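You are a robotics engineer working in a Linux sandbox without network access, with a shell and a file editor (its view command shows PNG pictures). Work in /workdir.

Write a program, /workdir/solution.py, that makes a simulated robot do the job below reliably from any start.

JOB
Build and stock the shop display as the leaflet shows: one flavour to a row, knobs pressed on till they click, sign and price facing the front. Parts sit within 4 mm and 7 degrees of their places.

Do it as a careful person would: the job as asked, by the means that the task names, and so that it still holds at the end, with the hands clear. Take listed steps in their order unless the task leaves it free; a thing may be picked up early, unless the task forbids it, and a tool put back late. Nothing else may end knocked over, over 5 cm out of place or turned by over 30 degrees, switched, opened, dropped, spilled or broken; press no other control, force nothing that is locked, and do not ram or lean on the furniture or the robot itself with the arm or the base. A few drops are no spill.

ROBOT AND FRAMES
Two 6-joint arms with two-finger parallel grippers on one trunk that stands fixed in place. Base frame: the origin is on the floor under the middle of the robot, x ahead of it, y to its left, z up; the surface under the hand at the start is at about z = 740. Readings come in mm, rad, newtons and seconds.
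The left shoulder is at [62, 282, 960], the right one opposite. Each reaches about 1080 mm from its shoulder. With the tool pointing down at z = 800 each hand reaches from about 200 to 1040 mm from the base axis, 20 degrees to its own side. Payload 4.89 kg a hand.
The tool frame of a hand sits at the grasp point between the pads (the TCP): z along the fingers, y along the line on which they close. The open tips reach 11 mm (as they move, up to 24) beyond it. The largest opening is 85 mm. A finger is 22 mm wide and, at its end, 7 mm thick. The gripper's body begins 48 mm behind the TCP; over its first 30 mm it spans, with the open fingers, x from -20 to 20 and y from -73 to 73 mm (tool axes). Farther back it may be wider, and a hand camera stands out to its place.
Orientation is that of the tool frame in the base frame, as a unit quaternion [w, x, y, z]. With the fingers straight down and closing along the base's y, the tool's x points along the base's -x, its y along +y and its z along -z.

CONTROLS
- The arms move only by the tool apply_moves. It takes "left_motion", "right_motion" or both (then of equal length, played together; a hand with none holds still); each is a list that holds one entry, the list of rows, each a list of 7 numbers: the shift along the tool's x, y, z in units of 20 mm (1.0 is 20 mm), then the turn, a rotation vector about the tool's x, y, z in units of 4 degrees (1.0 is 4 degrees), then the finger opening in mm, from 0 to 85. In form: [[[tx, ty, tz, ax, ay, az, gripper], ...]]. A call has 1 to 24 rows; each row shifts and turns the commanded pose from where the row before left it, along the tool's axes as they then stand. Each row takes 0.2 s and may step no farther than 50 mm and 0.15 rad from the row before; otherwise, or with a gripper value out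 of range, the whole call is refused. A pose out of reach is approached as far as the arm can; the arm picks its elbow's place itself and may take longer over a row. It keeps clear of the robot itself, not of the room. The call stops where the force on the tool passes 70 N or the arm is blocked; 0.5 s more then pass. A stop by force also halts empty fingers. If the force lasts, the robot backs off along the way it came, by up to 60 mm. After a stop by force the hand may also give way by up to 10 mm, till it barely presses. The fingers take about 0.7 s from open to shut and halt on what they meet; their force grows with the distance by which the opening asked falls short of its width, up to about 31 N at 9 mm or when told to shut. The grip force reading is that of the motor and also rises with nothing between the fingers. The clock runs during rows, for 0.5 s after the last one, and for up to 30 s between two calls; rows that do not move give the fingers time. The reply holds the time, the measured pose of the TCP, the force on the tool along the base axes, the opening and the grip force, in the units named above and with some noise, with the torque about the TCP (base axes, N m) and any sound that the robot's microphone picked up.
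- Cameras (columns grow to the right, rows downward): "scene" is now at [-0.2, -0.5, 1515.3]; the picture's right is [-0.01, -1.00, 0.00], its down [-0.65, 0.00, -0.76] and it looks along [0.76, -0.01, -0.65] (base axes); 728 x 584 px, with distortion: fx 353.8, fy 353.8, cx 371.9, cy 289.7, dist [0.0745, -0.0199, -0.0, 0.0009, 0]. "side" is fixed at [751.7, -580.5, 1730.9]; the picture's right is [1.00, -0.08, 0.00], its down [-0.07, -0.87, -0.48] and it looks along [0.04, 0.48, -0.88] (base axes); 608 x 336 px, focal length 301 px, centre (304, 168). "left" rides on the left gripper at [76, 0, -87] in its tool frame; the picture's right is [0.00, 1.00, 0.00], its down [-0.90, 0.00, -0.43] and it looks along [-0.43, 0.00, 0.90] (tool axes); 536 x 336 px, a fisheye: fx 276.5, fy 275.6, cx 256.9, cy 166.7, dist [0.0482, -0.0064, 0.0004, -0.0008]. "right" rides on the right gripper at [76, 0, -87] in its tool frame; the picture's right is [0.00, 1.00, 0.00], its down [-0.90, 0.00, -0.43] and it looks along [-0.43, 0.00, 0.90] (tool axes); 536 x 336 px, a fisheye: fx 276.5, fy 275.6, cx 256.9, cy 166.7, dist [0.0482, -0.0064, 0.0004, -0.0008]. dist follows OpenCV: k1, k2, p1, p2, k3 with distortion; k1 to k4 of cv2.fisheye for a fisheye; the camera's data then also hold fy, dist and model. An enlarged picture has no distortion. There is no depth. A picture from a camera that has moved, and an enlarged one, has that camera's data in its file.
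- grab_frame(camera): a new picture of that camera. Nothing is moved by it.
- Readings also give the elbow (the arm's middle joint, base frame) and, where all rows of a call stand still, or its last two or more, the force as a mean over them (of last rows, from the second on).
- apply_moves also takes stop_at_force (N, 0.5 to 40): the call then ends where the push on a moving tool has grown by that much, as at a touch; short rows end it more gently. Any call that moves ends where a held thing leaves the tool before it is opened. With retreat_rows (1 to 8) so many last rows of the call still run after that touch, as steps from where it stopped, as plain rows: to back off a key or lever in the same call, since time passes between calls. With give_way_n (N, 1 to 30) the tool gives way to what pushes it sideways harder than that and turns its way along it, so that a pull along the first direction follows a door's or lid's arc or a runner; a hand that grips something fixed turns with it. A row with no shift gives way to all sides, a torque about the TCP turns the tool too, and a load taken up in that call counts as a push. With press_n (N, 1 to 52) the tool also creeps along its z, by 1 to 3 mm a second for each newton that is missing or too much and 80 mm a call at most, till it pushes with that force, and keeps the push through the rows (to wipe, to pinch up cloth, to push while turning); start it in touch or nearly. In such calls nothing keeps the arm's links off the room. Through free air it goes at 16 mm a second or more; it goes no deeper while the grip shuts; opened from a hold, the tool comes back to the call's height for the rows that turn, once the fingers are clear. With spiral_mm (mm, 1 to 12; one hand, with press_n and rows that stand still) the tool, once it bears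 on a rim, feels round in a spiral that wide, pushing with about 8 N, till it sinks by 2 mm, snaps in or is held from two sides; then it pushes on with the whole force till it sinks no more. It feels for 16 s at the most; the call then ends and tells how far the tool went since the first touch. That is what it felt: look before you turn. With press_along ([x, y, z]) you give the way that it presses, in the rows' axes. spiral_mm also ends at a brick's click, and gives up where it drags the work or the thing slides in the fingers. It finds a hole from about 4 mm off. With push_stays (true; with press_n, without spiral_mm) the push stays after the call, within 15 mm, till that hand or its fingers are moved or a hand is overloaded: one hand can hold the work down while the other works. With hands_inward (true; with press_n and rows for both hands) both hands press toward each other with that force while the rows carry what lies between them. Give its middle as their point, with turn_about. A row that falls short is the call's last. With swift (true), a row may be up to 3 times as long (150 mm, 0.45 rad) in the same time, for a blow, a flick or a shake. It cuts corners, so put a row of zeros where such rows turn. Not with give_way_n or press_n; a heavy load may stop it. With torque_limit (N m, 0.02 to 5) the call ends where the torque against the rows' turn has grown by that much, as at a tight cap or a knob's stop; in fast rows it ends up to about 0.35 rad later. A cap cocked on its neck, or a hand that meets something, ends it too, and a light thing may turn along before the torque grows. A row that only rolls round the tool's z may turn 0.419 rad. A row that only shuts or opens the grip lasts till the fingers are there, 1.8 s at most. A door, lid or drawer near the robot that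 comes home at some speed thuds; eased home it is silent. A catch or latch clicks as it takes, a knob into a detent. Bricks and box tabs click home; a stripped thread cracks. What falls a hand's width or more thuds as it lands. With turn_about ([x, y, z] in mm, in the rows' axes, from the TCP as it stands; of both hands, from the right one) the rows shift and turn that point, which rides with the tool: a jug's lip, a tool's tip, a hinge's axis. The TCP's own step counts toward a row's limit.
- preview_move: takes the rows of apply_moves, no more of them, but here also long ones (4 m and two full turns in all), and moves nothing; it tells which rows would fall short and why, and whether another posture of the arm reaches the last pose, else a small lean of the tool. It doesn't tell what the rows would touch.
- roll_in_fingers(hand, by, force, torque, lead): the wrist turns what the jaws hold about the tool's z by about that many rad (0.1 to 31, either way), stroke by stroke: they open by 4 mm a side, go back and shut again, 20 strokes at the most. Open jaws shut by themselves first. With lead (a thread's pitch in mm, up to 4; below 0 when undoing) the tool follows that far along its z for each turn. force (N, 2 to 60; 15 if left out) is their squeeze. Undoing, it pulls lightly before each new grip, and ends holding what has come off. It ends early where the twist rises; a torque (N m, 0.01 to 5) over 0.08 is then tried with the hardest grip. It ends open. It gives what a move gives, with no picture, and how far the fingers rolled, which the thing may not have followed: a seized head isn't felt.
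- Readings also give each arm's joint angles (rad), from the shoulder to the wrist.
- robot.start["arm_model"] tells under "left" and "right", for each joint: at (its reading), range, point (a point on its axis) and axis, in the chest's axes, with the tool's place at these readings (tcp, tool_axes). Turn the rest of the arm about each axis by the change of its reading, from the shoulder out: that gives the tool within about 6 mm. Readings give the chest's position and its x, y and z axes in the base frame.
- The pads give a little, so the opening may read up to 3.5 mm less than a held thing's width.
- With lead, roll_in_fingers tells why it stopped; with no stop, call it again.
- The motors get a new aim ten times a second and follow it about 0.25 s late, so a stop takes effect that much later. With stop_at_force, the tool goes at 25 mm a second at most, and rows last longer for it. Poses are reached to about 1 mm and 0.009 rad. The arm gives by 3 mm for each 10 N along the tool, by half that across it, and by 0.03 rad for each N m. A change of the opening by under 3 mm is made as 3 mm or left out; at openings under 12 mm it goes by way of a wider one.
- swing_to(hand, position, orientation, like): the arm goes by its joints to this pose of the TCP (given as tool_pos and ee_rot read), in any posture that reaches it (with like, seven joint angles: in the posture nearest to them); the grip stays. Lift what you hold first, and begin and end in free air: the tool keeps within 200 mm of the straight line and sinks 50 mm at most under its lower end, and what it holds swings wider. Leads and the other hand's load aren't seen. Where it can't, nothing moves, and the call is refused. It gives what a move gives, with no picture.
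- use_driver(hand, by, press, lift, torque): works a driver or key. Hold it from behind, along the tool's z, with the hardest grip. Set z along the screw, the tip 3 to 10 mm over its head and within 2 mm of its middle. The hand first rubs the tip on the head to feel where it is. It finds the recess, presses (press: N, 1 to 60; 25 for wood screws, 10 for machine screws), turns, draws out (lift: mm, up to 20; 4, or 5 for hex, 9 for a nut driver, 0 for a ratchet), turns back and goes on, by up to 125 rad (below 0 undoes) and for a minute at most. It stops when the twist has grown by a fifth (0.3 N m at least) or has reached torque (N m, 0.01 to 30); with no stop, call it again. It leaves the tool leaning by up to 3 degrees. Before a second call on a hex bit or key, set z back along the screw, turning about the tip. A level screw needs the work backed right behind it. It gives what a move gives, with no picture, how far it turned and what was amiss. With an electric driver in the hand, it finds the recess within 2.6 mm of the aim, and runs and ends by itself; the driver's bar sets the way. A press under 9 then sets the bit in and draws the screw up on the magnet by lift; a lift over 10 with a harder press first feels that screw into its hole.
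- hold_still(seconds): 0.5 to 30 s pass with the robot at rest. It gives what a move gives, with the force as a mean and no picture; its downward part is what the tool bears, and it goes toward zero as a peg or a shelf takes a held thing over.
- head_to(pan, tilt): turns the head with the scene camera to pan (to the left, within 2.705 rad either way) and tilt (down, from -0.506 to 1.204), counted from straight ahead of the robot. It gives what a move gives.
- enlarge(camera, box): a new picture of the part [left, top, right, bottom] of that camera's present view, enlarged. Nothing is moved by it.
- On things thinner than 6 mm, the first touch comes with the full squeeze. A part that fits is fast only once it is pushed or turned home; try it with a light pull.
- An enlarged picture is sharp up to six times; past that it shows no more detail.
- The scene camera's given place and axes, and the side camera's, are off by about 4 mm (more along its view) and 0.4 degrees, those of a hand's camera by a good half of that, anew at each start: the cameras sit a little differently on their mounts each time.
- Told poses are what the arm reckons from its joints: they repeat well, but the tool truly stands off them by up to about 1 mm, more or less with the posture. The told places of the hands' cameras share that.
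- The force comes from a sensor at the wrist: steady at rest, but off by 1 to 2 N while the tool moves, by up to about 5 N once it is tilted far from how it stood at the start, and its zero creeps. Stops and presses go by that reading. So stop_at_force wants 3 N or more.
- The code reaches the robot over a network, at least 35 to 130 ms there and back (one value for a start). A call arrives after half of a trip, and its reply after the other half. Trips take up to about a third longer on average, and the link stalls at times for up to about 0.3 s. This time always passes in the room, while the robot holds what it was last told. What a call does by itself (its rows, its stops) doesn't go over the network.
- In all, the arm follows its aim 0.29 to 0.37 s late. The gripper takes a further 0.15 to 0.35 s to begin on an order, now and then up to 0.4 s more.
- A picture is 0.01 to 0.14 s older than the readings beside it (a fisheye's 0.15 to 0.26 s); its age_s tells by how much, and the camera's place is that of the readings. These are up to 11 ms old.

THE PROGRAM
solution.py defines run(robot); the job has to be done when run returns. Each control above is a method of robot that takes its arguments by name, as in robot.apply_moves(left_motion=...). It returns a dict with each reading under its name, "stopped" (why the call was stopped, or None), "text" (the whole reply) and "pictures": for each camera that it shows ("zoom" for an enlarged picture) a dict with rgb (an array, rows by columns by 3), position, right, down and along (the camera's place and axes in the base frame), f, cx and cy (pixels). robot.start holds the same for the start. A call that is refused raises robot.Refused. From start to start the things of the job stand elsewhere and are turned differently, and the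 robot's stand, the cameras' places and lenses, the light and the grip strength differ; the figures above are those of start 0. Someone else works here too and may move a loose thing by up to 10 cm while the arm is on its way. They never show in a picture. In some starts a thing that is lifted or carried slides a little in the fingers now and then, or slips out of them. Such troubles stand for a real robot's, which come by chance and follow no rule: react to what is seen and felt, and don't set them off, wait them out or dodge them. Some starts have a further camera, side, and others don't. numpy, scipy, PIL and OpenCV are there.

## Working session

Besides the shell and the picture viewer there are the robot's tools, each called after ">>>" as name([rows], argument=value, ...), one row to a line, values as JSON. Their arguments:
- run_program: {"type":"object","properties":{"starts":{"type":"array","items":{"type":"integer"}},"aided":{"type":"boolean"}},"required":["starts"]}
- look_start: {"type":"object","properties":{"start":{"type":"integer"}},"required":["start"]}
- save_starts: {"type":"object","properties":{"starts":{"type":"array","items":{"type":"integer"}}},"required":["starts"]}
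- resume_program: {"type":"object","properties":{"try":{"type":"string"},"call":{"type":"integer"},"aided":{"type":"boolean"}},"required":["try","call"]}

Start 0 reads:
clock: 0.0
left_tool_pos: [627.7, 293.2, 1027.9]
left_ee_rot: [0.001, 0.001, 1.0, 0.001]
left_wrist_force: [0.0, 0.0, 0.0]
left_wrist_torque: [0.0, 0.0, 0.0]
left_finger_gap: 85.3
left_finger_force: 0.0
left_joint angles: [-0.012, 0.209, 0.0, 1.635, 1.847, 1.573, -0.012]
left_elbow: [149.2, 413.9, 1376.1]
right_tool_pos: [602.8, -178.9, 998.8]
right_ee_rot: [0.0, 0.0, 1.0, 0.0]
right_wrist_force: [0.0, 0.0, 0.0]
right_wrist_torque: [0.0, 0.0, 0.0]
right_finger_gap: 85.3
right_finger_force: 0.0
right_joint angles: [0.19, 0.258, 0.0, 1.649, 1.909, 1.571, 0.19]
right_elbow: [164.9, -393.1, 1371.1]
chest position: [0.1, 0.0, 960.0]
chest axes: [[1.0, -0.0004, 0.0], [0.0004, 1.0, 0.0], [0.0, 0.0, 1.0]]
head pan, tilt: [-0.007, 0.702]
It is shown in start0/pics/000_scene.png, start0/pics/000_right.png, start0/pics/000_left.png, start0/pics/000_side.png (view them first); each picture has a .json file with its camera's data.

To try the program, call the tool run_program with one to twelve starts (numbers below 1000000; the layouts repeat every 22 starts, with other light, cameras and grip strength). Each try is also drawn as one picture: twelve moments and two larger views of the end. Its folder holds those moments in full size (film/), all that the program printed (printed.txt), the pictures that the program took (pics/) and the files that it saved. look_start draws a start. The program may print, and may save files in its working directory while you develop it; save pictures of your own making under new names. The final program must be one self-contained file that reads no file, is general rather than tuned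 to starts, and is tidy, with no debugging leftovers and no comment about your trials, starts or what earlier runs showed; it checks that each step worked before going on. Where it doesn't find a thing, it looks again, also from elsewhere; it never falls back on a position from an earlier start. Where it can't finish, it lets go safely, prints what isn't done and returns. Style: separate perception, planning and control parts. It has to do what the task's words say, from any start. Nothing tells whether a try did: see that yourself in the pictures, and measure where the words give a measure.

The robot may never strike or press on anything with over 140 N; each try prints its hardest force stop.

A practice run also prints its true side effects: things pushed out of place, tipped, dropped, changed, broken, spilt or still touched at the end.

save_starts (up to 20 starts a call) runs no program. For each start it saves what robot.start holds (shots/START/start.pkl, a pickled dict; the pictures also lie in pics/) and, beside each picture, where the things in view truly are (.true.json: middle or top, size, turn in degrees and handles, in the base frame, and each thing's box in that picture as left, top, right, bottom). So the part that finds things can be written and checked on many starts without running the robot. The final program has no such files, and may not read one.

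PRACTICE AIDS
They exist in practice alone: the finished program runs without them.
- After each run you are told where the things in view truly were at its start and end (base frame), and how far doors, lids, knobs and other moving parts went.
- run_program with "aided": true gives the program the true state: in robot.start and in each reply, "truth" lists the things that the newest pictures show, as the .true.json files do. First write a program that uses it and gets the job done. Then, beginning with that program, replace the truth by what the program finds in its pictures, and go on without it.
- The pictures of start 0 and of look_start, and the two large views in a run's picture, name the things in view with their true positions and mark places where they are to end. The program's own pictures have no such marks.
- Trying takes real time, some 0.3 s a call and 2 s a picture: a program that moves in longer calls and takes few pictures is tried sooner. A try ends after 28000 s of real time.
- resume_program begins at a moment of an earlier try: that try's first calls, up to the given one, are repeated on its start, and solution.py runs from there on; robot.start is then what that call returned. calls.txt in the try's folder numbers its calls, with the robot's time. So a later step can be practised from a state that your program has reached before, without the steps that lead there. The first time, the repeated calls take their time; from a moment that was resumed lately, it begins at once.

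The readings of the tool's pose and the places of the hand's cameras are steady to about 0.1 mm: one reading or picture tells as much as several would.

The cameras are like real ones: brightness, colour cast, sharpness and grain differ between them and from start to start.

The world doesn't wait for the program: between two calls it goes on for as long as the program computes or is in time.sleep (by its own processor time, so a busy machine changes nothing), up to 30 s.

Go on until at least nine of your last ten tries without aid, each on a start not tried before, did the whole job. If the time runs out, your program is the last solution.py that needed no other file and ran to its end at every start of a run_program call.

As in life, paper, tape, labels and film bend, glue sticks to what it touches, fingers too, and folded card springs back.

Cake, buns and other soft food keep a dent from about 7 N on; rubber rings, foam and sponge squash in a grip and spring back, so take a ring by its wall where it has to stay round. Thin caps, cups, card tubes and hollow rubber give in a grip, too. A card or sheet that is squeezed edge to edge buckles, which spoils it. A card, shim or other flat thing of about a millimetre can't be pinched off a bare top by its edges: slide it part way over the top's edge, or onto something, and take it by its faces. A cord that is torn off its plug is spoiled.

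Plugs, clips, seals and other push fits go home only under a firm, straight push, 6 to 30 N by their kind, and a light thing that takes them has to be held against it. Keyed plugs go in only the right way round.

```bash
cd /workdir; ls -laR . | head -60; nproc; free -g; python3 -V
```

```text
.:
total 16
drwxr-xr-x  4 agent agent 4096 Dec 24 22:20 .
drwxr-xr-x 22 root  root  4096 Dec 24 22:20 ..
drwxr-xr-x  2 agent agent 4096 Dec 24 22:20 pics
drwxr-xr-x  3 agent agent 4096 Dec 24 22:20 start0

./pics:
total 8
drwxr-xr-x 2 agent agent 4096 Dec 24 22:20 .
drwxr-xr-x 4 agent agent 4096 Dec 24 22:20 ..

./start0:
total 12
drwxr-xr-x 3 agent agent 4096 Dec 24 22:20 .
drwxr-xr-x 4 agent agent 4096 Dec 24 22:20 ..
drwxr-xr-x 2 agent agent 4096 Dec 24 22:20 pics

./start0/pics:
total 1524
drwxr-xr-x 2 agent agent   4096 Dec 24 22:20 .
drwxr-xr-x 3 agent agent   4096 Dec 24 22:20 ..
-rw-r--r-- 1 agent agent    270 Jan  1  1970 000_left.json
-rw-r--r-- 1 agent agent 265382 Jan  1  1970 000_left.png
-rw-r--r-- 1 agent agent    271 Jan  1  1970 000_right.json
-rw-r--r-- 1 agent agent 255835 Jan  1  1970 000_right.png
-rw-r--r-- 1 agent agent    267 Jan  1  1970 000_scene.json
-rw-r--r-- 1 agent agent 651402 Jan  1  1970 000_scene.png
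-rw-r--r-- 1 agent agent    196 Jan  1  1970 000_side.json
-rw-r--r-- 1 agent agent 354608 Jan  1  1970 000_side.png
2
               total        used        free      shared  buff/cache   available
Mem:               3           0           3           0           0           3
Swap:              0           0           0
Python 3.13.15
```

View /workdir/start0/pics/000_scene.png

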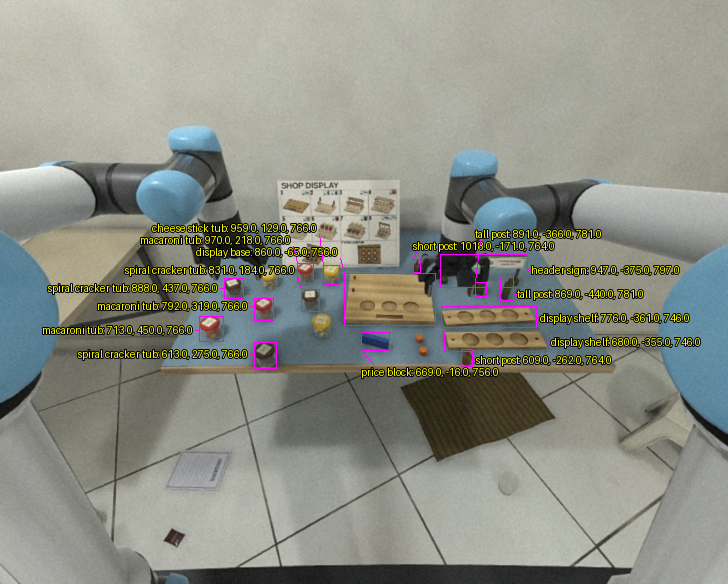

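View /workdir/start0/pics/000_right.png

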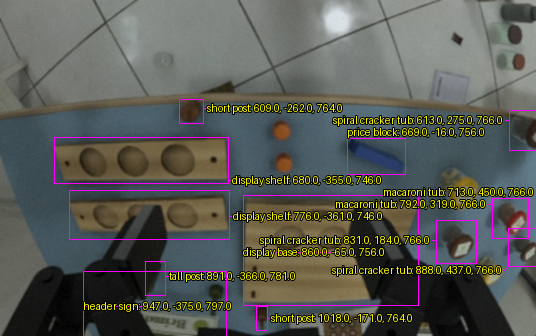

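View /workdir/start0/pics/000_left.png

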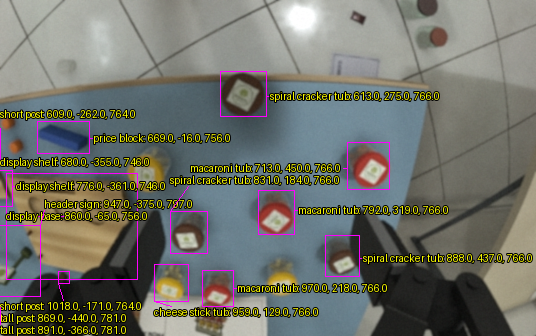

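View /workdir/start0/pics/000_side.png

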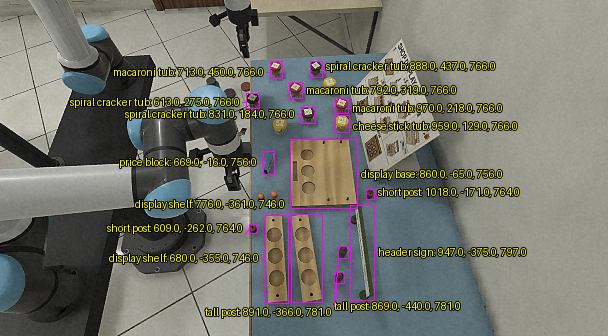

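>>> save_starts(starts=[0,1,2,3,4,5,6,7,8,9,10])

```text
shots/0: start.pkl, pics/000_scene.true.json, pics/000_right.true.json, pics/000_left.true.json, pics/000_side.true.json
shots/1: start.pkl, pics/000_scene.true.json, pics/000_right.true.json, pics/000_left.true.json, pics/000_side.true.json
shots/2: start.pkl, pics/000_scene.true.json, pics/000_right.true.json, pics/000_left.true.json, pics/000_side.true.json
shots/3: start.pkl, pics/000_scene.true.json, pics/000_right.true.json, pics/000_left.true.json, pics/000_side.true.json
shots/4: start.pkl, pics/000_scene.true.json, pics/000_right.true.json, pics/000_left.true.json, pics/000_side.true.json
shots/5: start.pkl, pics/000_scene.true.json, pics/000_right.true.json, pics/000_left.true.json, pics/000_side.true.json
shots/6: start.pkl, pics/000_scene.true.json, pics/000_right.true.json, pics/000_left.true.json, pics/000_side.true.json
shots/7: start.pkl, pics/000_scene.true.json, pics/000_right.true.json, pics/000_left.true.json, pics/000_side.true.json
shots/8: start.pkl, pics/000_scene.true.json, pics/000_right.true.json, pics/000_left.true.json, pics/000_side.true.json
shots/9: start.pkl, pics/000_scene.true.json, pics/000_right.true.json, pics/000_left.true.json, pics/000_side.true.json
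shots/10: start.pkl, pics/000_scene.true.json, pics/000_right.true.json, pics/000_left.true.json, pics/000_side.true.json
```

```bash
cd /workdir; cat start0/pics/*.json; pip list 2>/dev/null | head -50
```

```text
{"position": [551.3, 292.1, 1114.6], "right": [-0.0007, 1.0, 0.0033], "down": [0.9021, -0.0008, 0.4316], "along": [0.4316, 0.0033, -0.9021], "f": 276.5, "cx": 256.9, "cy": 166.7, "fy": 275.6, "dist": [0.0482, -0.0064, 0.0004, -0.0008], "model": "fisheye", "age_s": 0.23}{"position": [526.4, -179.0, 1085.1], "right": [-0.0007, 1.0, 0.0012], "down": [0.9026, 0.0001, 0.4305], "along": [0.4305, 0.0015, -0.9026], "f": 276.5, "cx": 256.9, "cy": 166.7, "fy": 275.6, "dist": [0.0482, -0.0064, 0.0004, -0.0008], "model": "fisheye", "age_s": 0.207}{"position": [-0.2, -0.5, 1515.3], "right": [-0.007, -1.0, 0.0], "down": [-0.6454, 0.0045, -0.7639], "along": [0.7638, -0.0053, -0.6454], "f": 353.8, "cx": 371.9, "cy": 289.7, "fy": 353.8, "dist": [0.0745, -0.0199, -0.0, 0.0009, 0], "model": "radial", "age_s": 0.098}{"position": [751.7, -580.5, 1730.9], "right": [0.9966, -0.0828, 0.0], "down": [-0.0726, -0.8734, -0.4816], "along": [0.0399, 0.4799, -0.8764], "f": 301.4, "cx": 304.0, "cy": 168.0, "age_s": 0.07}
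```

```bash
cd /workdir; cat shots/0/pics/000_scene.true.json; echo; cat shots/0/pics/000_side.true.json; python3 -c "
import pickle
d=pickle.load(open('shots/0/start.pkl','rb'))
for k,v in d.items():
    if k=='pictures':
        for c,p in v.items(): print(c,{a:(b if a!='rgb' else b.shape) for a,b in p.items()})
    else: print(k,repr(v))
"; python3 -c "import cv2,scipy,numpy,PIL;print(cv2.__version__,scipy.__version__,numpy.__version__,PIL.__version__)"; python3 -c "import matplotlib"
```

```text
{"time_s": 0.0, "things": [{"name": "display base", "centre": [860.0, -65.0, 756.0], "size": [270.0, 224.0, 33.0], "yaw": -93.0, "tilt": 0, "foot_top_z": [740.0, 773.0], "box": [344, 273, 435, 325]}, {"name": "short post", "centre": [609.0, -262.0, 764.0], "size": [24.0, 24.0, 49.0], "yaw": -99.0, "tilt": 0, "foot_top_z": [740.0, 789.0], "box": [461, 349, 472, 366]}, {"name": "short post", "centre": [1018.0, -171.0, 764.0], "size": [24.0, 24.0, 49.0], "yaw": -148.0, "tilt": 0, "foot_top_z": [740.0, 789.0], "box": [413, 259, 420, 272]}, {"name": "display shelf", "centre": [680.0, -355.0, 746.0], "size": [270.0, 58.0, 12.0], "yaw": -89.0, "tilt": 0, "foot_top_z": [740.0, 752.0], "box": [444, 331, 547, 351]}, {"name": "tall post", "centre": [869.0, -440.0, 781.0], "size": [24.0, 24.0, 83.0], "yaw": 147.0, "tilt": 0, "foot_top_z": [740.0, 823.0], "box": [500, 277, 513, 300]}, {"name": "tall post", "centre": [891.0, -366.0, 781.0], "size": [24.0, 24.0, 83.0], "yaw": -108.0, "tilt": 0, "foot_top_z": [740.0, 823.0], "box": [475, 282, 486, 296]}, {"name": "display shelf", "centre": [776.0, -361.0, 746.0], "size": [270.0, 58.0, 12.0], "yaw": -86.0, "tilt": 0, "foot_top_z": [740.0, 752.0], "box": [441, 306, 536, 327]}, {"name": "header sign", "centre": [947.0, -375.0, 797.0], "size":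 [264.0, 28.0, 114.0], "yaw": -92.0, "tilt": 0, "foot_top_z": [740.0, 854.0], "box": [440, 254, 527, 287]}, {"name": "price block", "centre": [669.0, -16.0, 756.0], "size": [80.0, 14.0, 32.0], "yaw": 70.0, "tilt": 0, "foot_top_z": [740.0, 772.0], "box": [361, 332, 389, 350]}, {"name": "spiral cracker tub", "centre": [888.0, 437.0, 766.0], "size": [52.0, 52.0, 52.0], "yaw": 31.0, "tilt": 0, "foot_top_z": [740.0, 792.0], "box": [224, 278, 243, 298]}, {"name": "spiral cracker tub", "centre": [613.0, 275.0, 766.0], "size": [52.0, 52.0, 52.0], "yaw": 61.0, "tilt": 0, "foot_top_z": [740.0, 792.0], "box": [254, 342, 276, 368]}, {"name": "spiral cracker tub", "centre": [831.0, 184.0, 766.0], "size": [52.0, 52.0, 52.0], "yaw": 97.0, "tilt": 0, "foot_top_z": [740.0, 792.0], "box": [301, 289, 319, 311]}, {"name": "macaroni tub", "centre": [792.0, 319.0, 766.0], "size": [52.0, 52.0, 52.0], "yaw": -37.0, "tilt": 0, "foot_top_z": [740.0, 792.0], "box": [254, 298, 273, 320]}, {"name": "macaroni tub", "centre": [713.0, 450.0, 766.0], "size": [52.0, 52.0, 52.0], "yaw": 62.0, "tilt": 0, "foot_top_z": [740.0, 792.0], "box": [199, 316, 223, 341]}, {"name": "macaroni tub", "centre": [970.0, 218.0, 766.0], "size": [52.0, 52.0, 52.0], "yaw": -119.0, "tilt": 0, "foot_top_z": [740.0, 792.0], "box": [297, 263, 313, 283]}, {"name": "cheese stick tub", "centre": [959.0, 129.0, 766.0], "size": [52.0, 52.0, 52.0], "yaw": 70.0, "tilt": 0, "foot_top_z": [740.0, 792.0], "box": [323, 265, 339, 284]}]}
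{"time_s": 0.0, "things": [{"name": "display base", "centre": [860.0, -65.0, 756.0], "size": [270.0, 224.0, 33.0], "yaw": -93.0, "tilt": 0, "foot_top_z": [740.0, 773.0], "box": [290, 139, 357, 208]}, {"name": "short post", "centre": [609.0, -262.0, 764.0], "size": [24.0, 24.0, 49.0], "yaw": -99.0, "tilt": 0, "foot_top_z": [740.0, 789.0], "box": [249, 224, 257, 233]}, {"name": "short post", "centre": [1018.0, -171.0, 764.0], "size": [24.0, 24.0, 49.0], "yaw": -148.0, "tilt": 0, "foot_top_z": [740.0, 789.0], "box": [366, 189, 374, 199]}, {"name": "display shelf", "centre": [680.0, -355.0, 746.0], "size": [270.0, 58.0, 12.0], "yaw": -89.0, "tilt": 0, "foot_top_z": [740.0, 752.0], "box": [265, 215, 288, 303]}, {"name": "tall post", "centre": [869.0, -440.0, 781.0], "size": [24.0, 24.0, 83.0], "yaw": 147.0, "tilt": 0, "foot_top_z": [740.0, 823.0], "box": [334, 272, 344, 283]}, {"name": "tall post", "centre": [891.0, -366.0, 781.0], "size": [24.0, 24.0, 83.0], "yaw": -108.0, "tilt": 0, "foot_top_z": [740.0, 823.0], "box": [338, 246, 348, 258]}, {"name": "display shelf", "centre": [776.0, -361.0, 746.0], "size": [270.0, 58.0, 12.0], "yaw": -86.0, "tilt": 0, "foot_top_z": [740.0, 752.0], "box": [291, 214, 322, 302]}, {"name": "header sign", "centre": [947.0, -375.0, 797.0], "size": [264.0, 28.0, 114.0], "yaw": -92.0, "tilt": 0, "foot_top_z": [740.0, 854.0], "box": [350, 205, 374, 300]}, {"name": "price block", "centre": [669.0, -16.0, 756.0], "size": [80.0, 14.0, 32.0], "yaw": 70.0, "tilt": 0, "foot_top_z": [740.0, 772.0], "box": [263, 151, 274, 174]}, {"name": "spiral cracker tub", "centre": [888.0, 437.0, 766.0], "size": [52.0, 52.0, 52.0], "yaw": 31.0, "tilt": 0, "foot_top_z": [740.0, 792.0], "box": [310, 61, 322, 77]}, {"name": "spiral cracker tub", "centre": [613.0, 275.0,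 766.0], "size": [52.0, 52.0, 52.0], "yaw": 61.0, "tilt": 0, "foot_top_z": [740.0, 792.0], "box": [246, 93, 259, 108]}, {"name": "spiral cracker tub", "centre": [831.0, 184.0, 766.0], "size": [52.0, 52.0, 52.0], "yaw": 97.0, "tilt": 0, "foot_top_z": [740.0, 792.0], "box": [301, 107, 315, 123]}, {"name": "macaroni tub", "centre": [792.0, 319.0, 766.0], "size": [52.0, 52.0, 52.0], "yaw": -37.0, "tilt": 0, "foot_top_z": [740.0, 792.0], "box": [289, 82, 302, 98]}, {"name": "macaroni tub", "centre": [713.0, 450.0, 766.0], "size": [52.0, 52.0, 52.0], "yaw": 62.0, "tilt": 0, "foot_top_z": [740.0, 792.0], "box": [270, 61, 282, 78]}, {"name": "macaroni tub", "centre": [970.0, 218.0, 766.0], "size": [52.0, 52.0, 52.0], "yaw": -119.0, "tilt": 0, "foot_top_z": [740.0, 792.0], "box": [335, 98, 348, 113]}, {"name": "cheese stick tub", "centre": [959.0, 129.0, 766.0], "size": [52.0, 52.0, 52.0], "yaw": 70.0, "tilt": 0, "foot_top_z": [740.0, 792.0], "box": [335, 115, 349, 132]}]}stopped None
text 'clock: 0.0\nleft_tool_pos: [627.7, 293.2, 1027.9]\nleft_ee_rot: [0.001, 0.001, 1.0, 0.001]\nleft_wrist_force: [0.0, 0.0, 0.0]\nleft_wrist_torque: [0.0, 0.0, 0.0]\nleft_finger_gap: 85.3\nleft_finger_force: 0.0\nleft_joint angles: [-0.012, 0.209, 0.0, 1.635, 1.847, 1.573, -0.012]\nleft_elbow: [149.2, 413.9, 1376.1]\nright_tool_pos: [602.8, -178.9, 998.8]\nright_ee_rot: [0.0, 0.0, 1.0, 0.0]\nright_wrist_force: [0.0, 0.0, 0.0]\nright_wrist_torque: [0.0, 0.0, 0.0]\nright_finger_gap: 85.3\nright_finger_force: 0.0\nright_joint angles: [0.19, 0.258, 0.0, 1.649, 1.909, 1.571, 0.19]\nright_elbow: [164.9, -393.1, 1371.1]\nchest position: [0.1, 0.0, 960.0]\nchest axes: [[1.0, -0.0004, 0.0], [0.0004, 1.0, 0.0], [0.0, 0.0, 1.0]]\nhead pan, tilt: [-0.007, 0.702]'
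clock 0.0
left_tool_pos [627.7, 293.2, 1027.9]
left_ee_rot [0.001, 0.001, 1.0, 0.001]
left_wrist_force [0.0, 0.0, 0.0]
left_wrist_torque [0.0, 0.0, 0.0]
left_finger_gap 85.3
left_finger_force 0.0
left_joint angles [-0.012, 0.209, 0.0, 1.635, 1.847, 1.573, -0.012]
left_elbow [149.2, 413.9, 1376.1]
right_tool_pos [602.8, -178.9, 998.8]
right_ee_rot [0.0, 0.0, 1.0, 0.0]
right_wrist_force [0.0, 0.0, 0.0]
right_wrist_torque [0.0, 0.0, 0.0]
right_finger_gap 85.3
right_finger_force 0.0
right_joint angles [0.19, 0.258, 0.0, 1.649, 1.909, 1.571, 0.19]
right_elbow [164.9, -393.1, 1371.1]
chest position [0.1, 0.0, 960.0]
chest axes [[1.0, -0.0004, 0.0], [0.0004, 1.0, 0.0], [0.0, 0.0, 1.0]]
head pan, tilt [-0.007, 0.702]
scene {'position': array([-2.0000e-01, -5.0000e-01,  1.5153e+03]), 'right': array([-0.007, -1.   ,  0.   ]), 'down': array([-0.6454,  0.0045, -0.7639]), 'along': array([ 0.7638, -0.0053, -0.6454]), 'f': 353.8, 'cx': 371.9, 'cy': 289.7, 'fy': 353.8, 'dist': array([ 0.0745, -0.0199, -0.    ,  0.0009,  0.    ]), 'model': 'radial', 'age_s': 0.098, 'rgb': (584, 728, 3)}
right {'position': array([ 526.4, -179. , 1085.1]), 'right': array([-7.0e-04,  1.0e+00,  1.2e-03]), 'down': array([9.026e-01, 1.000e-04, 4.305e-01]), 'along': array([ 0.4305,  0.0015, -0.9026]), 'f': 276.5, 'cx': 256.9, 'cy': 166.7, 'fy': 275.6, 'dist': array([ 0.0482, -0.0064,  0.0004, -0.0008]), 'model': 'fisheye', 'age_s': 0.207, 'rgb': (336, 536, 3)}
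left {'position': array([ 551.3,  292.1, 1114.6]), 'right': array([-7.0e-04,  1.0e+00,  3.3e-03]), 'down': array([ 9.021e-01, -8.000e-04,  4.316e-01]), 'along': array([ 0.4316,  0.0033, -0.9021]), 'f': 276.5, 'cx': 256.9, 'cy': 166.7, 'fy': 275.6, 'dist': array([ 0.0482, -0.0064,  0.0004, -0.0008]), 'model': 'fisheye', 'age_s': 0.23, 'rgb': (336, 536, 3)}
side {'position': array([ 751.7, -580.5, 1730.9]), 'right': array([ 0.9966, -0.0828,  0.    ]), 'down': array([-0.0726, -0.8734, -0.4816]), 'along': array([ 0.0399,  0.4799, -0.8764]), 'f': 301.4, 'cx': 304.0, 'cy': 168.0, 'age_s': 0.07, 'rgb': (336, 608, 3)}
arm_model {'left': {'at': [-0.01204, 0.20944, 0.0, 1.63502, 1.84586, 1.57324, -0.01257], 'range': [[-2.96706, 2.96706], [-1.65806, 1.95477], [0.0, 0.0], [0.03491, 2.86234], [-1.15192, 4.76475], [-2.96706, 2.96706], [-3.05433, 3.05433]], 'point': [[60.0, 420.0, 0.0], [61.7, 282.0, 0.0], [61.7, 282.0, 0.0], [148.4, 414.1, 415.7], [525.8, 418.6, 309.8], [527.3, 291.6, 309.8], [627.5, 293.0, 210.0]], 'axis': [[0.0, 0.0, -1.0], [-0.012, 0.9999, 0.0], [0.0, 0.0, 0.0], [-0.012, 0.9999, 0.0], [0.012, -0.9999, 0.0], [0.9999, 0.012, 0.0015], [-0.0015, -0.0024, 1.0]], 'slides': [False, False, False, False, False, False, False], 'tcp': [627.7, 293.4, 67.9], 'tool_axes': [[-1.0, 0.0005, -0.0015], [0.0005, 1.0, 0.0024], [0.0015, 0.0024, -1.0]]}, 'right': {'at': [0.19076, 0.25901, 0.0, 1.65003, 1.90904, 1.57045, 0.19076], 'range': [[-2.96706, 2.96706], [-1.65806, 1.95477], [0.0, 0.0], [0.03491, 2.86234], [-1.15192, 4.76475], [-2.96706, 2.96706], [-3.05433, 3.05433]], 'point': [[60.0, -420.0, 0.0], [33.8, -284.5, 0.0], [33.8, -284.5, 0.0], [165.5, -392.5, 410.8], [528.6, -322.4, 280.8], [504.6, -197.7, 280.8], [602.7, -178.7, 180.8]], 'axis': [[0.0, 0.0, 1.0], [-0.1896, 0.9819, 0.0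], [0.0, 0.0, 0.0], [-0.1896, 0.9819, 0.0], [0.1896, -0.9819, 0.0], [-0.9819, -0.1896, -0.0001], [0.0, 0.0004, -1.0]], 'slides': [False, False, False, False, False, False, False], 'tcp': [602.7, -178.6, 38.7], 'tool_axes': [[-1.0, 0.0001, 0.0], [0.0001, 1.0, 0.0004], [0.0, 0.0004, -1.0]]}}
4.12.0 1.16.1 2.3.5 12.3.0Traceback (most recent call last):
  File "<string>", line 1, in <module>
    import matplotlib
ModuleNotFoundError: No module named 'matplotlib'
```

>>> save_starts(starts=[11,12,13,14,15,16,17,18,19,20,21])

```text
shots/11: start.pkl, pics/000_scene.true.json, pics/000_right.true.json, pics/000_left.true.json, pics/000_side.true.json
shots/12: start.pkl, pics/000_scene.true.json, pics/000_right.true.json, pics/000_left.true.json, pics/000_side.true.json
shots/13: start.pkl, pics/000_scene.true.json, pics/000_right.true.json, pics/000_left.true.json, pics/000_side.true.json
shots/14: start.pkl, pics/000_scene.true.json, pics/000_right.true.json, pics/000_left.true.json, pics/000_side.true.json
shots/15: start.pkl, pics/000_scene.true.json, pics/000_right.true.json, pics/000_left.true.json, pics/000_side.true.json
shots/16: start.pkl, pics/000_scene.true.json, pics/000_right.true.json, pics/000_left.true.json, pics/000_side.true.json
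shots/17: start.pkl, pics/000_scene.true.json, pics/000_right.true.json, pics/000_left.true.json, pics/000_side.true.json
shots/18: start.pkl, pics/000_scene.true.json, pics/000_right.true.json, pics/000_left.true.json, pics/000_side.true.json
shots/19: start.pkl, pics/000_scene.true.json, pics/000_right.true.json, pics/000_left.true.json, pics/000_side.true.json
shots/20: start.pkl, pics/000_scene.true.json, pics/000_right.true.json, pics/000_left.true.json, pics/000_side.true.json
shots/21: start.pkl, pics/000_scene.true.json, pics/000_right.true.json, pics/000_left.true.json, pics/000_side.true.json
```

```bash
cd /workdir; cat > lib0.py <<'E'
import pickle,json,numpy as np,cv2,glob
def load(s): return pickle.load(open(f'shots/{s}/start.pkl','rb'))
def truth(s):
    out={}
    for f in glob.glob(f'shots/{s}/pics/*.true.json'):
        for t in json.load(open(f))['things']:
            out[(t['name'],tuple(t['centre']))]=t
    return sorted(out.values(),key=lambda t:t['name'])
E
python3 -c "
from lib0 import *
for s in range(22):
    d=load(s)
    print('---',s,list(d['pictures']),d['left_tool_pos'],d['right_tool_pos'],d['chest position'],d['head pan, tilt'], d['pictures']['scene']['position'], d['pictures']['scene']['f'],d['pictures']['left']['f'],d['pictures']['left']['rgb'].shape,d['pictures']['scene']['rgb'].shape)
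    print('   '+'; '.join('%s %s %d'%(t['name'],[int(x) for x in t['centre']],t['yaw']) +('' if 'tub' in t['name'] or s>3 else str(t['size'])) for t in truth(s)))
"
python3 -c "
from lib0 import *
for k in range(0,22,6):
    ims=[load(s)['pictures']['scene']['rgb'] for s in range(k,min(k+6,22))]
    ims=[cv2.resize(i[120:450,100:650],None,fx=1.5,fy=1.5,interpolation=cv2.INTER_CUBIC) for i in ims]
    while len(ims)<6: ims.append(ims[0]*0)
    cv2.imwrite(f'pics/m{k}.png',np.vstack([np.hstack(ims[i:i+2]) for i in (0,2,4)])[...,::-1])
"
```

```text
--- 0 ['scene', 'right', 'left', 'side'] [627.7, 293.2, 1027.9] [602.8, -178.9, 998.8] [0.1, 0.0, 960.0] [-0.007, 0.702] [-2.0000e-01 -5.0000e-01  1.5153e+03] 353.8 276.5 (336, 536, 3) (584, 728, 3)
   cheese stick tub [959, 129, 766] 70; display base [860, -65, 756] -93[270.0, 224.0, 33.0]; display shelf [680, -355, 746] -89[270.0, 58.0, 12.0]; display shelf [776, -361, 746] -86[270.0, 58.0, 12.0]; header sign [947, -375, 797] -92[264.0, 28.0, 114.0]; macaroni tub [792, 319, 766] -37; macaroni tub [713, 450, 766] 62; macaroni tub [970, 218, 766] -119; price block [669, -16, 756] 70[80.0, 14.0, 32.0]; short post [609, -262, 764] -99[24.0, 24.0, 49.0]; short post [1018, -171, 764] -148[24.0, 24.0, 49.0]; spiral cracker tub [888, 437, 766] 31; spiral cracker tub [613, 275, 766] 61; spiral cracker tub [831, 184, 766] 97; tall post [869, -440, 781] 147[24.0, 24.0, 83.0]; tall post [891, -366, 781] -108[24.0, 24.0, 83.0]
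--- 1 ['scene', 'right', 'left', 'side'] [530.4, 179.8, 1074.7] [641.8, -261.9, 1058.5] [-0.1, 0.2, 960.0] [-0.143, 0.759] [  -3.5  -11.8 1510.3] 309.8 276.5 (336, 536, 3) (584, 728, 3)
   cheese stick tub [994, 257, 766] 72; display base [825, -140, 756] -91[270.0, 224.0, 33.0]; display shelf [660, -562, 746] -87[270.0, 58.0, 12.0]; display shelf [760, -461, 746] -87[270.0, 58.0, 12.0]; header sign [956, -445, 797] -79[264.0, 28.0, 114.0]; macaroni tub [995, -3, 766] 92; macaroni tub [737, 63, 766] -27; macaroni tub [657, -104, 766] -53; price block [628, 192, 756] 91[80.0, 14.0, 32.0]; short post [1036, -349, 764] 151[24.0, 24.0, 49.0]; short post [766, -686, 764] 56[24.0, 24.0, 49.0]; spiral cracker tub [956, 346, 766] 104; spiral cracker tub [714, 245, 766] -111; spiral cracker tub [900, 210, 766] 159; tall post [840, -367, 781] 38[24.0, 24.0, 83.0]; tall post [834, -427, 781] -142[24.0, 24.0, 83.0]
--- 2 ['scene', 'right', 'left', 'side'] [659.2, 304.4, 986.0] [671.0, -387.8, 1070.2] [-0.0, -0.0, 959.8] [0.01, 0.915] [-1.0500e+01  9.0000e-01  1.4981e+03] 270.1 276.5 (336, 536, 3) (584, 728, 3)
   cheese stick tub [672, 78, 766] 164; display base [840, -150, 756] -90[270.0, 224.0, 33.0]; display shelf [679, -480, 746] -91[270.0, 58.0, 12.0]; display shelf [817, -586, 746] -113[270.0, 58.0, 12.0]; header sign [950, -461, 797] -84[264.0, 28.0, 114.0]; macaroni tub [794, 239, 766] 89; macaroni tub [701, 357, 766] 77; macaroni tub [901, 284, 766] 45; price block [678, -134, 756] -85[80.0, 14.0, 32.0]; short post [832, -339, 764] -147[24.0, 24.0, 49.0]; short post [1085, -369, 764] -118[24.0, 24.0, 49.0]; spiral cracker tub [933, 58, 766] -47; spiral cracker tub [940, 150, 766] -56; spiral cracker tub [668, -34, 766] 158; tall post [882, -396, 781] -79[24.0, 24.0, 83.0];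 tall post [600, -411, 781] 80[24.0, 24.0, 83.0]
--- 3 ['scene', 'right', 'left', 'side'] [635.7, 209.3, 1086.6] [716.4, -327.9, 989.9] [-0.0, -0.1, 960.0] [-0.227, 0.744] [  -4.2  -18.9 1511.6] 298.4 276.5 (336, 536, 3) (584, 728, 3)
   cheese stick tub [930, 59, 766] -59; display base [865, -125, 756] 1[270.0, 224.0, 33.0]; display shelf [670, -530, 746] -97[270.0, 58.0, 12.0]; display shelf [775, -455, 746] -91[270.0, 58.0, 12.0]; header sign [985, -492, 797] -95[264.0, 28.0, 114.0]; macaroni tub [975, 353, 766] -16; macaroni tub [1020, 230, 766] 24; macaroni tub [755, 52, 766] -39; price block [663, -81, 756] -160[80.0, 14.0, 32.0]; short post [913, -344, 764] -27[24.0, 24.0, 49.0]; short post [815, -667, 764] -49[24.0, 24.0, 49.0]; spiral cracker tub [735, 155, 766] 15; spiral cracker tub [920, 171, 766] -92; spiral cracker tub [746, 266, 766] 102; tall post [852, -392, 781] 100[24.0, 24.0, 83.0]; tall post [914, -535, 781] 58[24.0, 24.0, 83.0]
--- 4 ['scene', 'right', 'left', 'side'] [596.4, 290.5, 1075.3] [514.0, -223.8, 995.9] [-0.1, -0.1, 960.0] [0.049, 0.63] [   2.3    4.2 1521.5] 325.4 276.5 (336, 536, 3) (584, 728, 3)
   cheese stick tub [919, 227, 766] 134; display base [851, -55, 756] -90; display shelf [665, -363, 746] -94; display shelf [787, -350, 746] -90; header sign [967, -376, 797] -89; macaroni tub [693, 91, 766] 176; macaroni tub [973, 345, 766] -43; macaroni tub [718, 202, 766] -117; price block [621, 114, 756] -116; short post [642, -58, 764] 66; short post [1048, -385, 764] -154; spiral cracker tub [876, 310, 766] 169; spiral cracker tub [720, 307, 766] -5; spiral cracker tub [802, 168, 766] -114; tall post [919, -260, 781] -59; tall post [870, -382, 781] 120
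--- 5 ['scene', 'right', 'left', 'side'] [652.7, 284.0, 1081.0] [520.4, -319.1, 1045.3] [0.1, -0.2, 960.0] [-0.138, 0.803] [  -5.4  -11.2 1506.8] 319.0 276.5 (336, 536, 3) (584, 728, 3)
   cheese stick tub [708, 19, 766] -88; display base [877, -135, 756] -94; display shelf [687, -489, 746] -90; display shelf [771, -461, 746] -91; header sign [1037, -457, 797] -85; macaroni tub [855, 217, 766] 75; macaroni tub [683, 133, 766] -58; macaroni tub [664, 257, 766] 134; price block [659, -158, 756] -168; short post [626, -331, 764] -163; short post [871, -377, 764] -157; spiral cracker tub [973, 117, 766] 38; spiral cracker tub [657, 366, 766] -127; spiral cracker tub [819, 65, 766] -127; tall post [870, -451, 781] -164; tall post [785, -695, 781] 10
--- 6 ['scene', 'right', 'left', 'side'] [645.6, 287.4, 1045.4] [654.6, -256.0, 1041.3] [-0.1, -0.3, 960.1] [0.031, 0.559] [   4.6    2.8 1527.9] 280.9 276.5 (336, 536, 3) (584, 728, 3)
   cheese stick tub [929, 229, 766] 170; display base [870, -9, 756] -85; display shelf [731, -327, 746] -90; display shelf [847, -313, 746] -95; header sign [1006, -356, 797] -89; macaroni tub [966, 362, 766] -30; macaroni tub [869, 406, 766] 57; macaroni tub [719, 269, 766] 129; price block [689, 135, 756] 72; short post [1075, -279, 764] 17; short post [669, -270, 764] 137; spiral cracker tub [808, 206, 766] -164; spiral cracker tub [714, 440, 766] -55; spiral cracker tub [1066, 352, 766] 81; tall post [930, -471, 781] -114; tall post [961, -327, 781] 178
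--- 7 ['scene', 'right', 'left', 'side'] [582.6, 279.5, 1043.8] [520.1, -208.0, 1059.3] [-0.2, -0.0, 960.0] [-0.159, 0.763] [  -3.8  -13.2 1510.1] 341.8 276.5 (336, 536, 3) (584, 728, 3)
   cheese stick tub [1052, 225, 766] 96; display base [840, -150, 756] -90; display shelf [658, -495, 746] -85; display shelf [807, -565, 746] -92; header sign [948, -485, 797] -94; macaroni tub [894, 261, 766] -100; macaroni tub [660, 125, 766] 25; macaroni tub [734, 348, 766] 128; price block [671, -125, 756] 120; short post [886, -572, 764] -87; short post [804, -374, 764] 63; spiral cracker tub [855, 139, 766] -40; spiral cracker tub [674, -20, 766] -78; spiral cracker tub [944, 68, 766] -82; tall post [1021, -359, 781] -50; tall post [1107, -414, 781] -19
--- 8 ['scene', 'right', 'left', 'side'] [551.8, 302.9, 1001.2] [640.3, -212.9, 1007.1] [-0.1, -0.1, 960.0] [-0.031, 0.777] [  -3.4   -2.6 1508.8] 325.2 276.5 (336, 536, 3) (584, 728, 3)
   cheese stick tub [902, 159, 766] -147; display base [881, -46, 756] -91; display shelf [670, -348, 746] -93; display shelf [767, -366, 746] -94; header sign [1029, -359, 797] -122; macaroni tub [938, 244, 766] -174; macaroni tub [822, 465, 766] 42; macaroni tub [690, 199, 766] -134; price block [717, 89, 756] -90; short post [673, 18, 764] 33; short post [837, -250, 764] -155; spiral cracker tub [1034, 332, 766] 10; spiral cracker tub [637, 319, 766] 97; spiral cracker tub [814, 216, 766] -97; tall post [891, -501, 781] -13; tall post [917, -311, 781] 89
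--- 9 ['scene', 'right', 'left', 'side'] [692.5, 303.3, 1036.6] [619.0, -209.0, 1015.6] [0.1, -0.0, 960.0] [-0.079, 0.759] [  -2.8   -6.5 1510.4] 364.5 276.5 (336, 536, 3) (584, 728, 3)
   cheese stick tub [797, 274, 766] 130; display base [846, -97, 756] -86; display shelf [672, -454, 746] -81; display shelf [773, -416, 746] -93; header sign [929, -449, 797] -92; macaroni tub [664, 378, 766] 100; macaroni tub [681, 198, 766] -79; macaroni tub [623, 102, 766] -113; price block [663, -90, 756] -14; short post [1000, -545, 764] -119; short post [858, -378, 764] 107; spiral cracker tub [1005, 164, 766] -178; spiral cracker tub [885, 208, 766] -139; spiral cracker tub [807, 121, 766] 20; tall post [1043, -416, 781] -128; tall post [853, -298, 781] -77
--- 10 ['scene', 'right', 'left', 'side'] [519.5, 210.9, 1068.0] [642.7, -284.1, 1078.9] [-0.1, 0.1, 960.0] [-0.127, 0.798] [  -5.   -10.4 1507.2] 326.8 276.5 (336, 536, 3) (584, 728, 3)
   cheese stick tub [910, 91, 766] -26; display base [823, -124, 756] -89; display shelf [677, -497, 746] -89; display shelf [868, -458, 746] -84; header sign [960, -437, 797] -90; macaroni tub [981, 181, 766] 145; macaroni tub [630, 266, 766] 164; macaroni tub [886, 182, 766] -124; price block [653, -43, 756] -156; short post [1085, -361, 764] -101; short post [1066, -307, 764] -3; spiral cracker tub [755, 384, 766] -32; spiral cracker tub [717, 261, 766] -99; spiral cracker tub [646, 155, 766] 117; tall post [855, -678, 781] 89; tall post [991, -214, 781] -154
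--- 11 ['scene', 'right', 'left', 'side'] [652.9, 217.5, 994.1] [650.7, -318.4, 1057.7] [0.0, -0.1, 960.1] [-0.042, 0.75] [  -2.2   -3.5 1511.1] 287.7 276.5 (336, 536, 3) (584, 728, 3)
   cheese stick tub [1020, 332, 766] 141; display base [879, -45, 756] -88; display shelf [666, -459, 746] -94; display shelf [770, -374, 746] -91; header sign [969, -334, 797] -102; macaroni tub [911, 143, 766] 89; macaroni tub [848, 241, 766] 71; macaroni tub [752, 426, 766] -23; price block [694, 35, 756] -31; short post [884, -257, 764] 164; short post [836, -269, 764] -101; spiral cracker tub [879, 470, 766] -65; spiral cracker tub [646, 434, 766] -9; spiral cracker tub [981, 206, 766] 90; tall post [889, -394, 781] -74; tall post [862, -340, 781] -64
--- 12 ['scene', 'right', 'left', 'side'] [664.0, 401.5, 1045.6] [668.0, -200.1, 996.4] [0.1, 0.1, 959.9] [-0.019, 0.749] [  -2.2   -1.7 1511.2] 274.0 276.5 (336, 536, 3) (584, 728, 3)
   cheese stick tub [803, 198, 766] -93; display base [839, -1, 756] -88; display shelf [646, -346, 746] -89; display shelf [805, -407, 746] -93; header sign [946, -359, 797] -91; macaroni tub [985, 314, 766] -41; macaroni tub [949, 190, 766] -89; macaroni tub [711, 451, 766] -61; price block [662, -49, 756] 132; short post [1083, -229, 764] -124; short post [884, -444, 764] -84; spiral cracker tub [733, 308, 766] -151; spiral cracker tub [879, 282, 766] 97; spiral cracker tub [646, 304, 766] 158; tall post [894, -375, 781] -132; tall post [933, -560, 781] -36
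--- 13 ['scene', 'right', 'left', 'side'] [701.0, 377.6, 999.3] [553.9, -87.5, 1057.3] [0.1, 0.1, 960.1] [0.072, 0.763] [  -3.     6.  1510.1] 353.2 276.5 (336, 536, 3) (584, 728, 3)
   cheese stick tub [791, 477, 766] 91; display base [838, -14, 756] -92; display shelf [693, -310, 746] -89; display shelf [776, -333, 746] -90; header sign [932, -303, 797] -93; macaroni tub [958, 349, 766] -84; macaroni tub [702, 503, 766] -89; macaroni tub [732, 408, 766] 92; price block [771, 212, 756] 166; short post [865, -218, 764] 170; short post [851, -521, 764] 160; spiral cracker tub [871, 309, 766] -130; spiral cracker tub [722, 324, 766] 133; spiral cracker tub [970, 188, 766] -27; tall post [998, -90, 781] 9; tall post [1042, -305, 781] 145
--- 14 ['scene', 'right', 'left', 'side'] [505.9, 241.6, 1055.6] [514.6, -222.1, 987.5] [0.0, 0.1, 959.9] [-0.038, 0.562] [   4.5   -3.5 1527.5] 269.1 276.5 (336, 536, 3) (584, 728, 3)
   cheese stick tub [891, 129, 766] 139; display base [849, -69, 756] -90; display shelf [662, -385, 746] -82; display shelf [767, -390, 746] -95; header sign [956, -361, 797] -91; macaroni tub [774, 425, 766] 172; macaroni tub [646, 334, 766] 122; macaroni tub [973, 125, 766] -88; price block [665, 12, 756] 135; short post [866, -269, 764] 120; short post [1007, -493, 764] -37; spiral cracker tub [871, 235, 766] 172; spiral cracker tub [778, 321, 766] 81; spiral cracker tub [748, 178, 766] 152; tall post [1020, -362, 781] 136; tall post [1038, -302, 781] -109
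--- 15 ['scene', 'right', 'left', 'side'] [655.5, 442.8, 1014.3] [705.8, -249.3, 1011.3] [-0.2, 0.1, 959.9] [-0.005, 0.761] [-2.7000e+00 -4.0000e-01  1.5101e+03] 279.9 276.5 (336, 536, 3) (584, 728, 3)
   cheese stick tub [857, 421, 766] 77; display base [871, -4, 756] -88; display shelf [678, -344, 746] -93; display shelf [782, -299, 746] -90; header sign [937, -325, 797] -90; macaroni tub [952, 443, 766] -40; macaroni tub [770, 247, 766] -163; macaroni tub [755, 483, 766] 145; price block [692, 28, 756] 157; short post [982, -334, 764] -172; short post [989, -269, 764] 158; spiral cracker tub [867, 530, 766] 166; spiral cracker tub [655, 109, 766] 105; spiral cracker tub [952, 271, 766] 59; tall post [850, -195, 781] -174; tall post [860, -481, 781] -53
--- 16 ['scene', 'right', 'left', 'side'] [665.8, 301.9, 990.6] [601.0, -266.6, 1057.3] [-0.2, -0.1, 960.0] [-0.068, 0.763] [  -3.    -5.7 1510. ] 319.8 276.5 (336, 536, 3) (584, 728, 3)
   cheese stick tub [830, 152, 766] 48; display base [861, -41, 756] -91; display shelf [683, -343, 746] -91; display shelf [789, -397, 746] -101; header sign [954, -331, 797] -99; macaroni tub [906, 365, 766] 112; macaroni tub [718, 257, 766] -83; macaroni tub [730, 151, 766] 64; price block [627, 58, 756] -113; short post [709, -154, 764] 163; short post [1054, -282, 764] 50; spiral cracker tub [808, 266, 766] -16; spiral cracker tub [1039, 376, 766] 164; spiral cracker tub [954, 240, 766] 35; tall post [886, -390, 781] -47; tall post [879, -462, 781] 106
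--- 17 ['scene', 'right', 'left', 'side'] [616.2, 369.5, 1023.9] [601.9, -175.8, 987.7] [-0.0, 0.1, 959.9] [-0.019, 0.672] [ 9.0000e-01 -1.6000e+00  1.5178e+03] 348.8 276.5 (336, 536, 3) (584, 728, 3)
   cheese stick tub [1063, 320, 766] 23; display base [827, 0, 756] -94; display shelf [671, -293, 746] -91; display shelf [797, -414, 746] 78; header sign [943, -294, 797] -94; macaroni tub [671, 493, 766] -109; macaroni tub [778, 213, 766] -101; macaroni tub [635, 162, 766] 3; price block [649, 47, 756] -153; short post [603, -280, 764] -115; short post [903, -527, 764] -21; spiral cracker tub [814, 337, 766] -118; spiral cracker tub [926, 522, 766] -40; spiral cracker tub [683, 252, 766] -27; tall post [1080, -223, 781] -13; tall post [814, -228, 781] 30
--- 18 ['scene', 'right', 'left', 'side'] [659.0, 255.0, 1056.3] [544.0, -135.1, 1065.2] [0.0, -0.0, 959.9] [-0.11, 0.77] [  -3.6   -9.2 1509.4] 320.6 276.5 (336, 536, 3) (584, 728, 3)
   cheese stick tub [948, 82, 766] -98; display base [870, -118, 756] -90; display shelf [667, -448, 746] -83; display shelf [761, -450, 746] -89; header sign [950, -405, 797] -90; macaroni tub [912, 356, 766] 45; macaroni tub [839, 192, 766] -25; macaroni tub [781, 278, 766] 13; price block [756, 80, 756] -23; short post [1006, -389, 764] 140; short post [887, -414, 764] -29; spiral cracker tub [1035, 193, 766] -178; spiral cracker tub [698, 390, 766] 16; spiral cracker tub [703, 188, 766] 168; tall post [720, -187, 781] -15; tall post [854, -297, 781] 1
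--- 19 ['scene', 'right', 'left', 'side'] [570.4, 317.5, 1000.7] [400.2, -609.0, 1023.0] [0.1, 0.2, 960.0] [-0.11, 0.742] [  -2.3   -9.2 1511.9] 286.0 276.5 (336, 536, 3) (584, 728, 3)
   cheese stick tub [983, 89, 766] 120; display base [842, -148, 756] -84; display shelf [675, -471, 746] -101; display shelf [792, -572, 746] 91; header sign [952, -443, 797] -90; macaroni tub [718, 312, 766] -64; macaroni tub [700, 225, 766] 6; macaroni tub [863, 375, 766] 163; price block [810, 200, 756] 63; short post [1021, -493, 764] -157; short post [891, -588, 764] 92; spiral cracker tub [895, 163, 766] 127; spiral cracker tub [750, 90, 766] -71; spiral cracker tub [657, -87, 766] 114; tall post [894, -389, 781] -14; tall post [1083, -510, 781] -103
--- 20 ['scene', 'right', 'left', 'side'] [620.3, 271.9, 1001.4] [562.0, -211.2, 1032.7] [-0.1, -0.0, 960.0] [-0.082, 0.757] [  -2.8   -6.9 1510.5] 310.2 276.5 (336, 536, 3) (584, 728, 3)
   cheese stick tub [989, 252, 766] 46; display base [848, -76, 756] -97; display shelf [659, -436, 746] -101; display shelf [836, -484, 746] 83; header sign [926, -444, 797] -93; macaroni tub [660, 394, 766] -55; macaroni tub [715, 296, 766] -72; macaroni tub [774, 417, 766] -118; price block [654, -19, 756] 63; short post [856, -275, 764] 58; short post [992, -389, 764] 53; spiral cracker tub [853, 118, 766] -14; spiral cracker tub [738, 119, 766] 98; spiral cracker tub [794, 229, 766] 106; tall post [1049, -366, 781] 82; tall post [770, -283, 781] 81
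--- 21 ['scene', 'right', 'left', 'side'] [570.7, 322.0, 1002.7] [607.3, -137.9, 980.8] [0.1, -0.0, 960.0] [0.07, 0.723] [-1.3000e+00  5.9000e+00  1.5133e+03] 368.4 276.5 (336, 536, 3) (584, 728, 3)
   cheese stick tub [812, 274, 766] -19; display base [863, -3, 756] -94; display shelf [674, -320, 746] -97; display shelf [781, -322, 746] -89; header sign [949, -298, 797] -99; macaroni tub [1045, 387, 766] -40; macaroni tub [731, 503, 766] 100; macaroni tub [693, 386, 766] 1; price block [677, 57, 756] -4; short post [859, -388, 764] 19; short post [976, -463, 764] -35; spiral cracker tub [846, 187, 766] 101; spiral cracker tub [907, 346, 766] 127; spiral cracker tub [761, 192, 766] -164; tall post [1068, -292, 781] 156; tall post [886, -214, 781] 100
```

```bash
cd /workdir; cat > solution.py <<'E'
import numpy as np
def run(robot):
    r=robot.enlarge(camera="scene",box=[270,170,410,280])
    print(r["text"]); print({k:v for k,v in r["pictures"]["zoom"].items() if k!='rgb'}, r["pictures"]["zoom"]["rgb"].shape)
    r=robot.enlarge(camera="scene",box=[330,250,450,350])
    r=robot.enlarge(camera="scene",box=[420,240,560,370])
    r=robot.enlarge(camera="right",box=[50,80,300,250])
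    print({k:v for k,v in r["pictures"]["zoom"].items() if k!='rgb'}, r["pictures"]["zoom"]["rgb"].shape)
    r=robot.enlarge(camera="side",box=[240,130,400,310])
    print([m for m in dir(robot) if not m.startswith('_')])
    print(robot.start.get("truth"))
E
```

```text
(no output)
```

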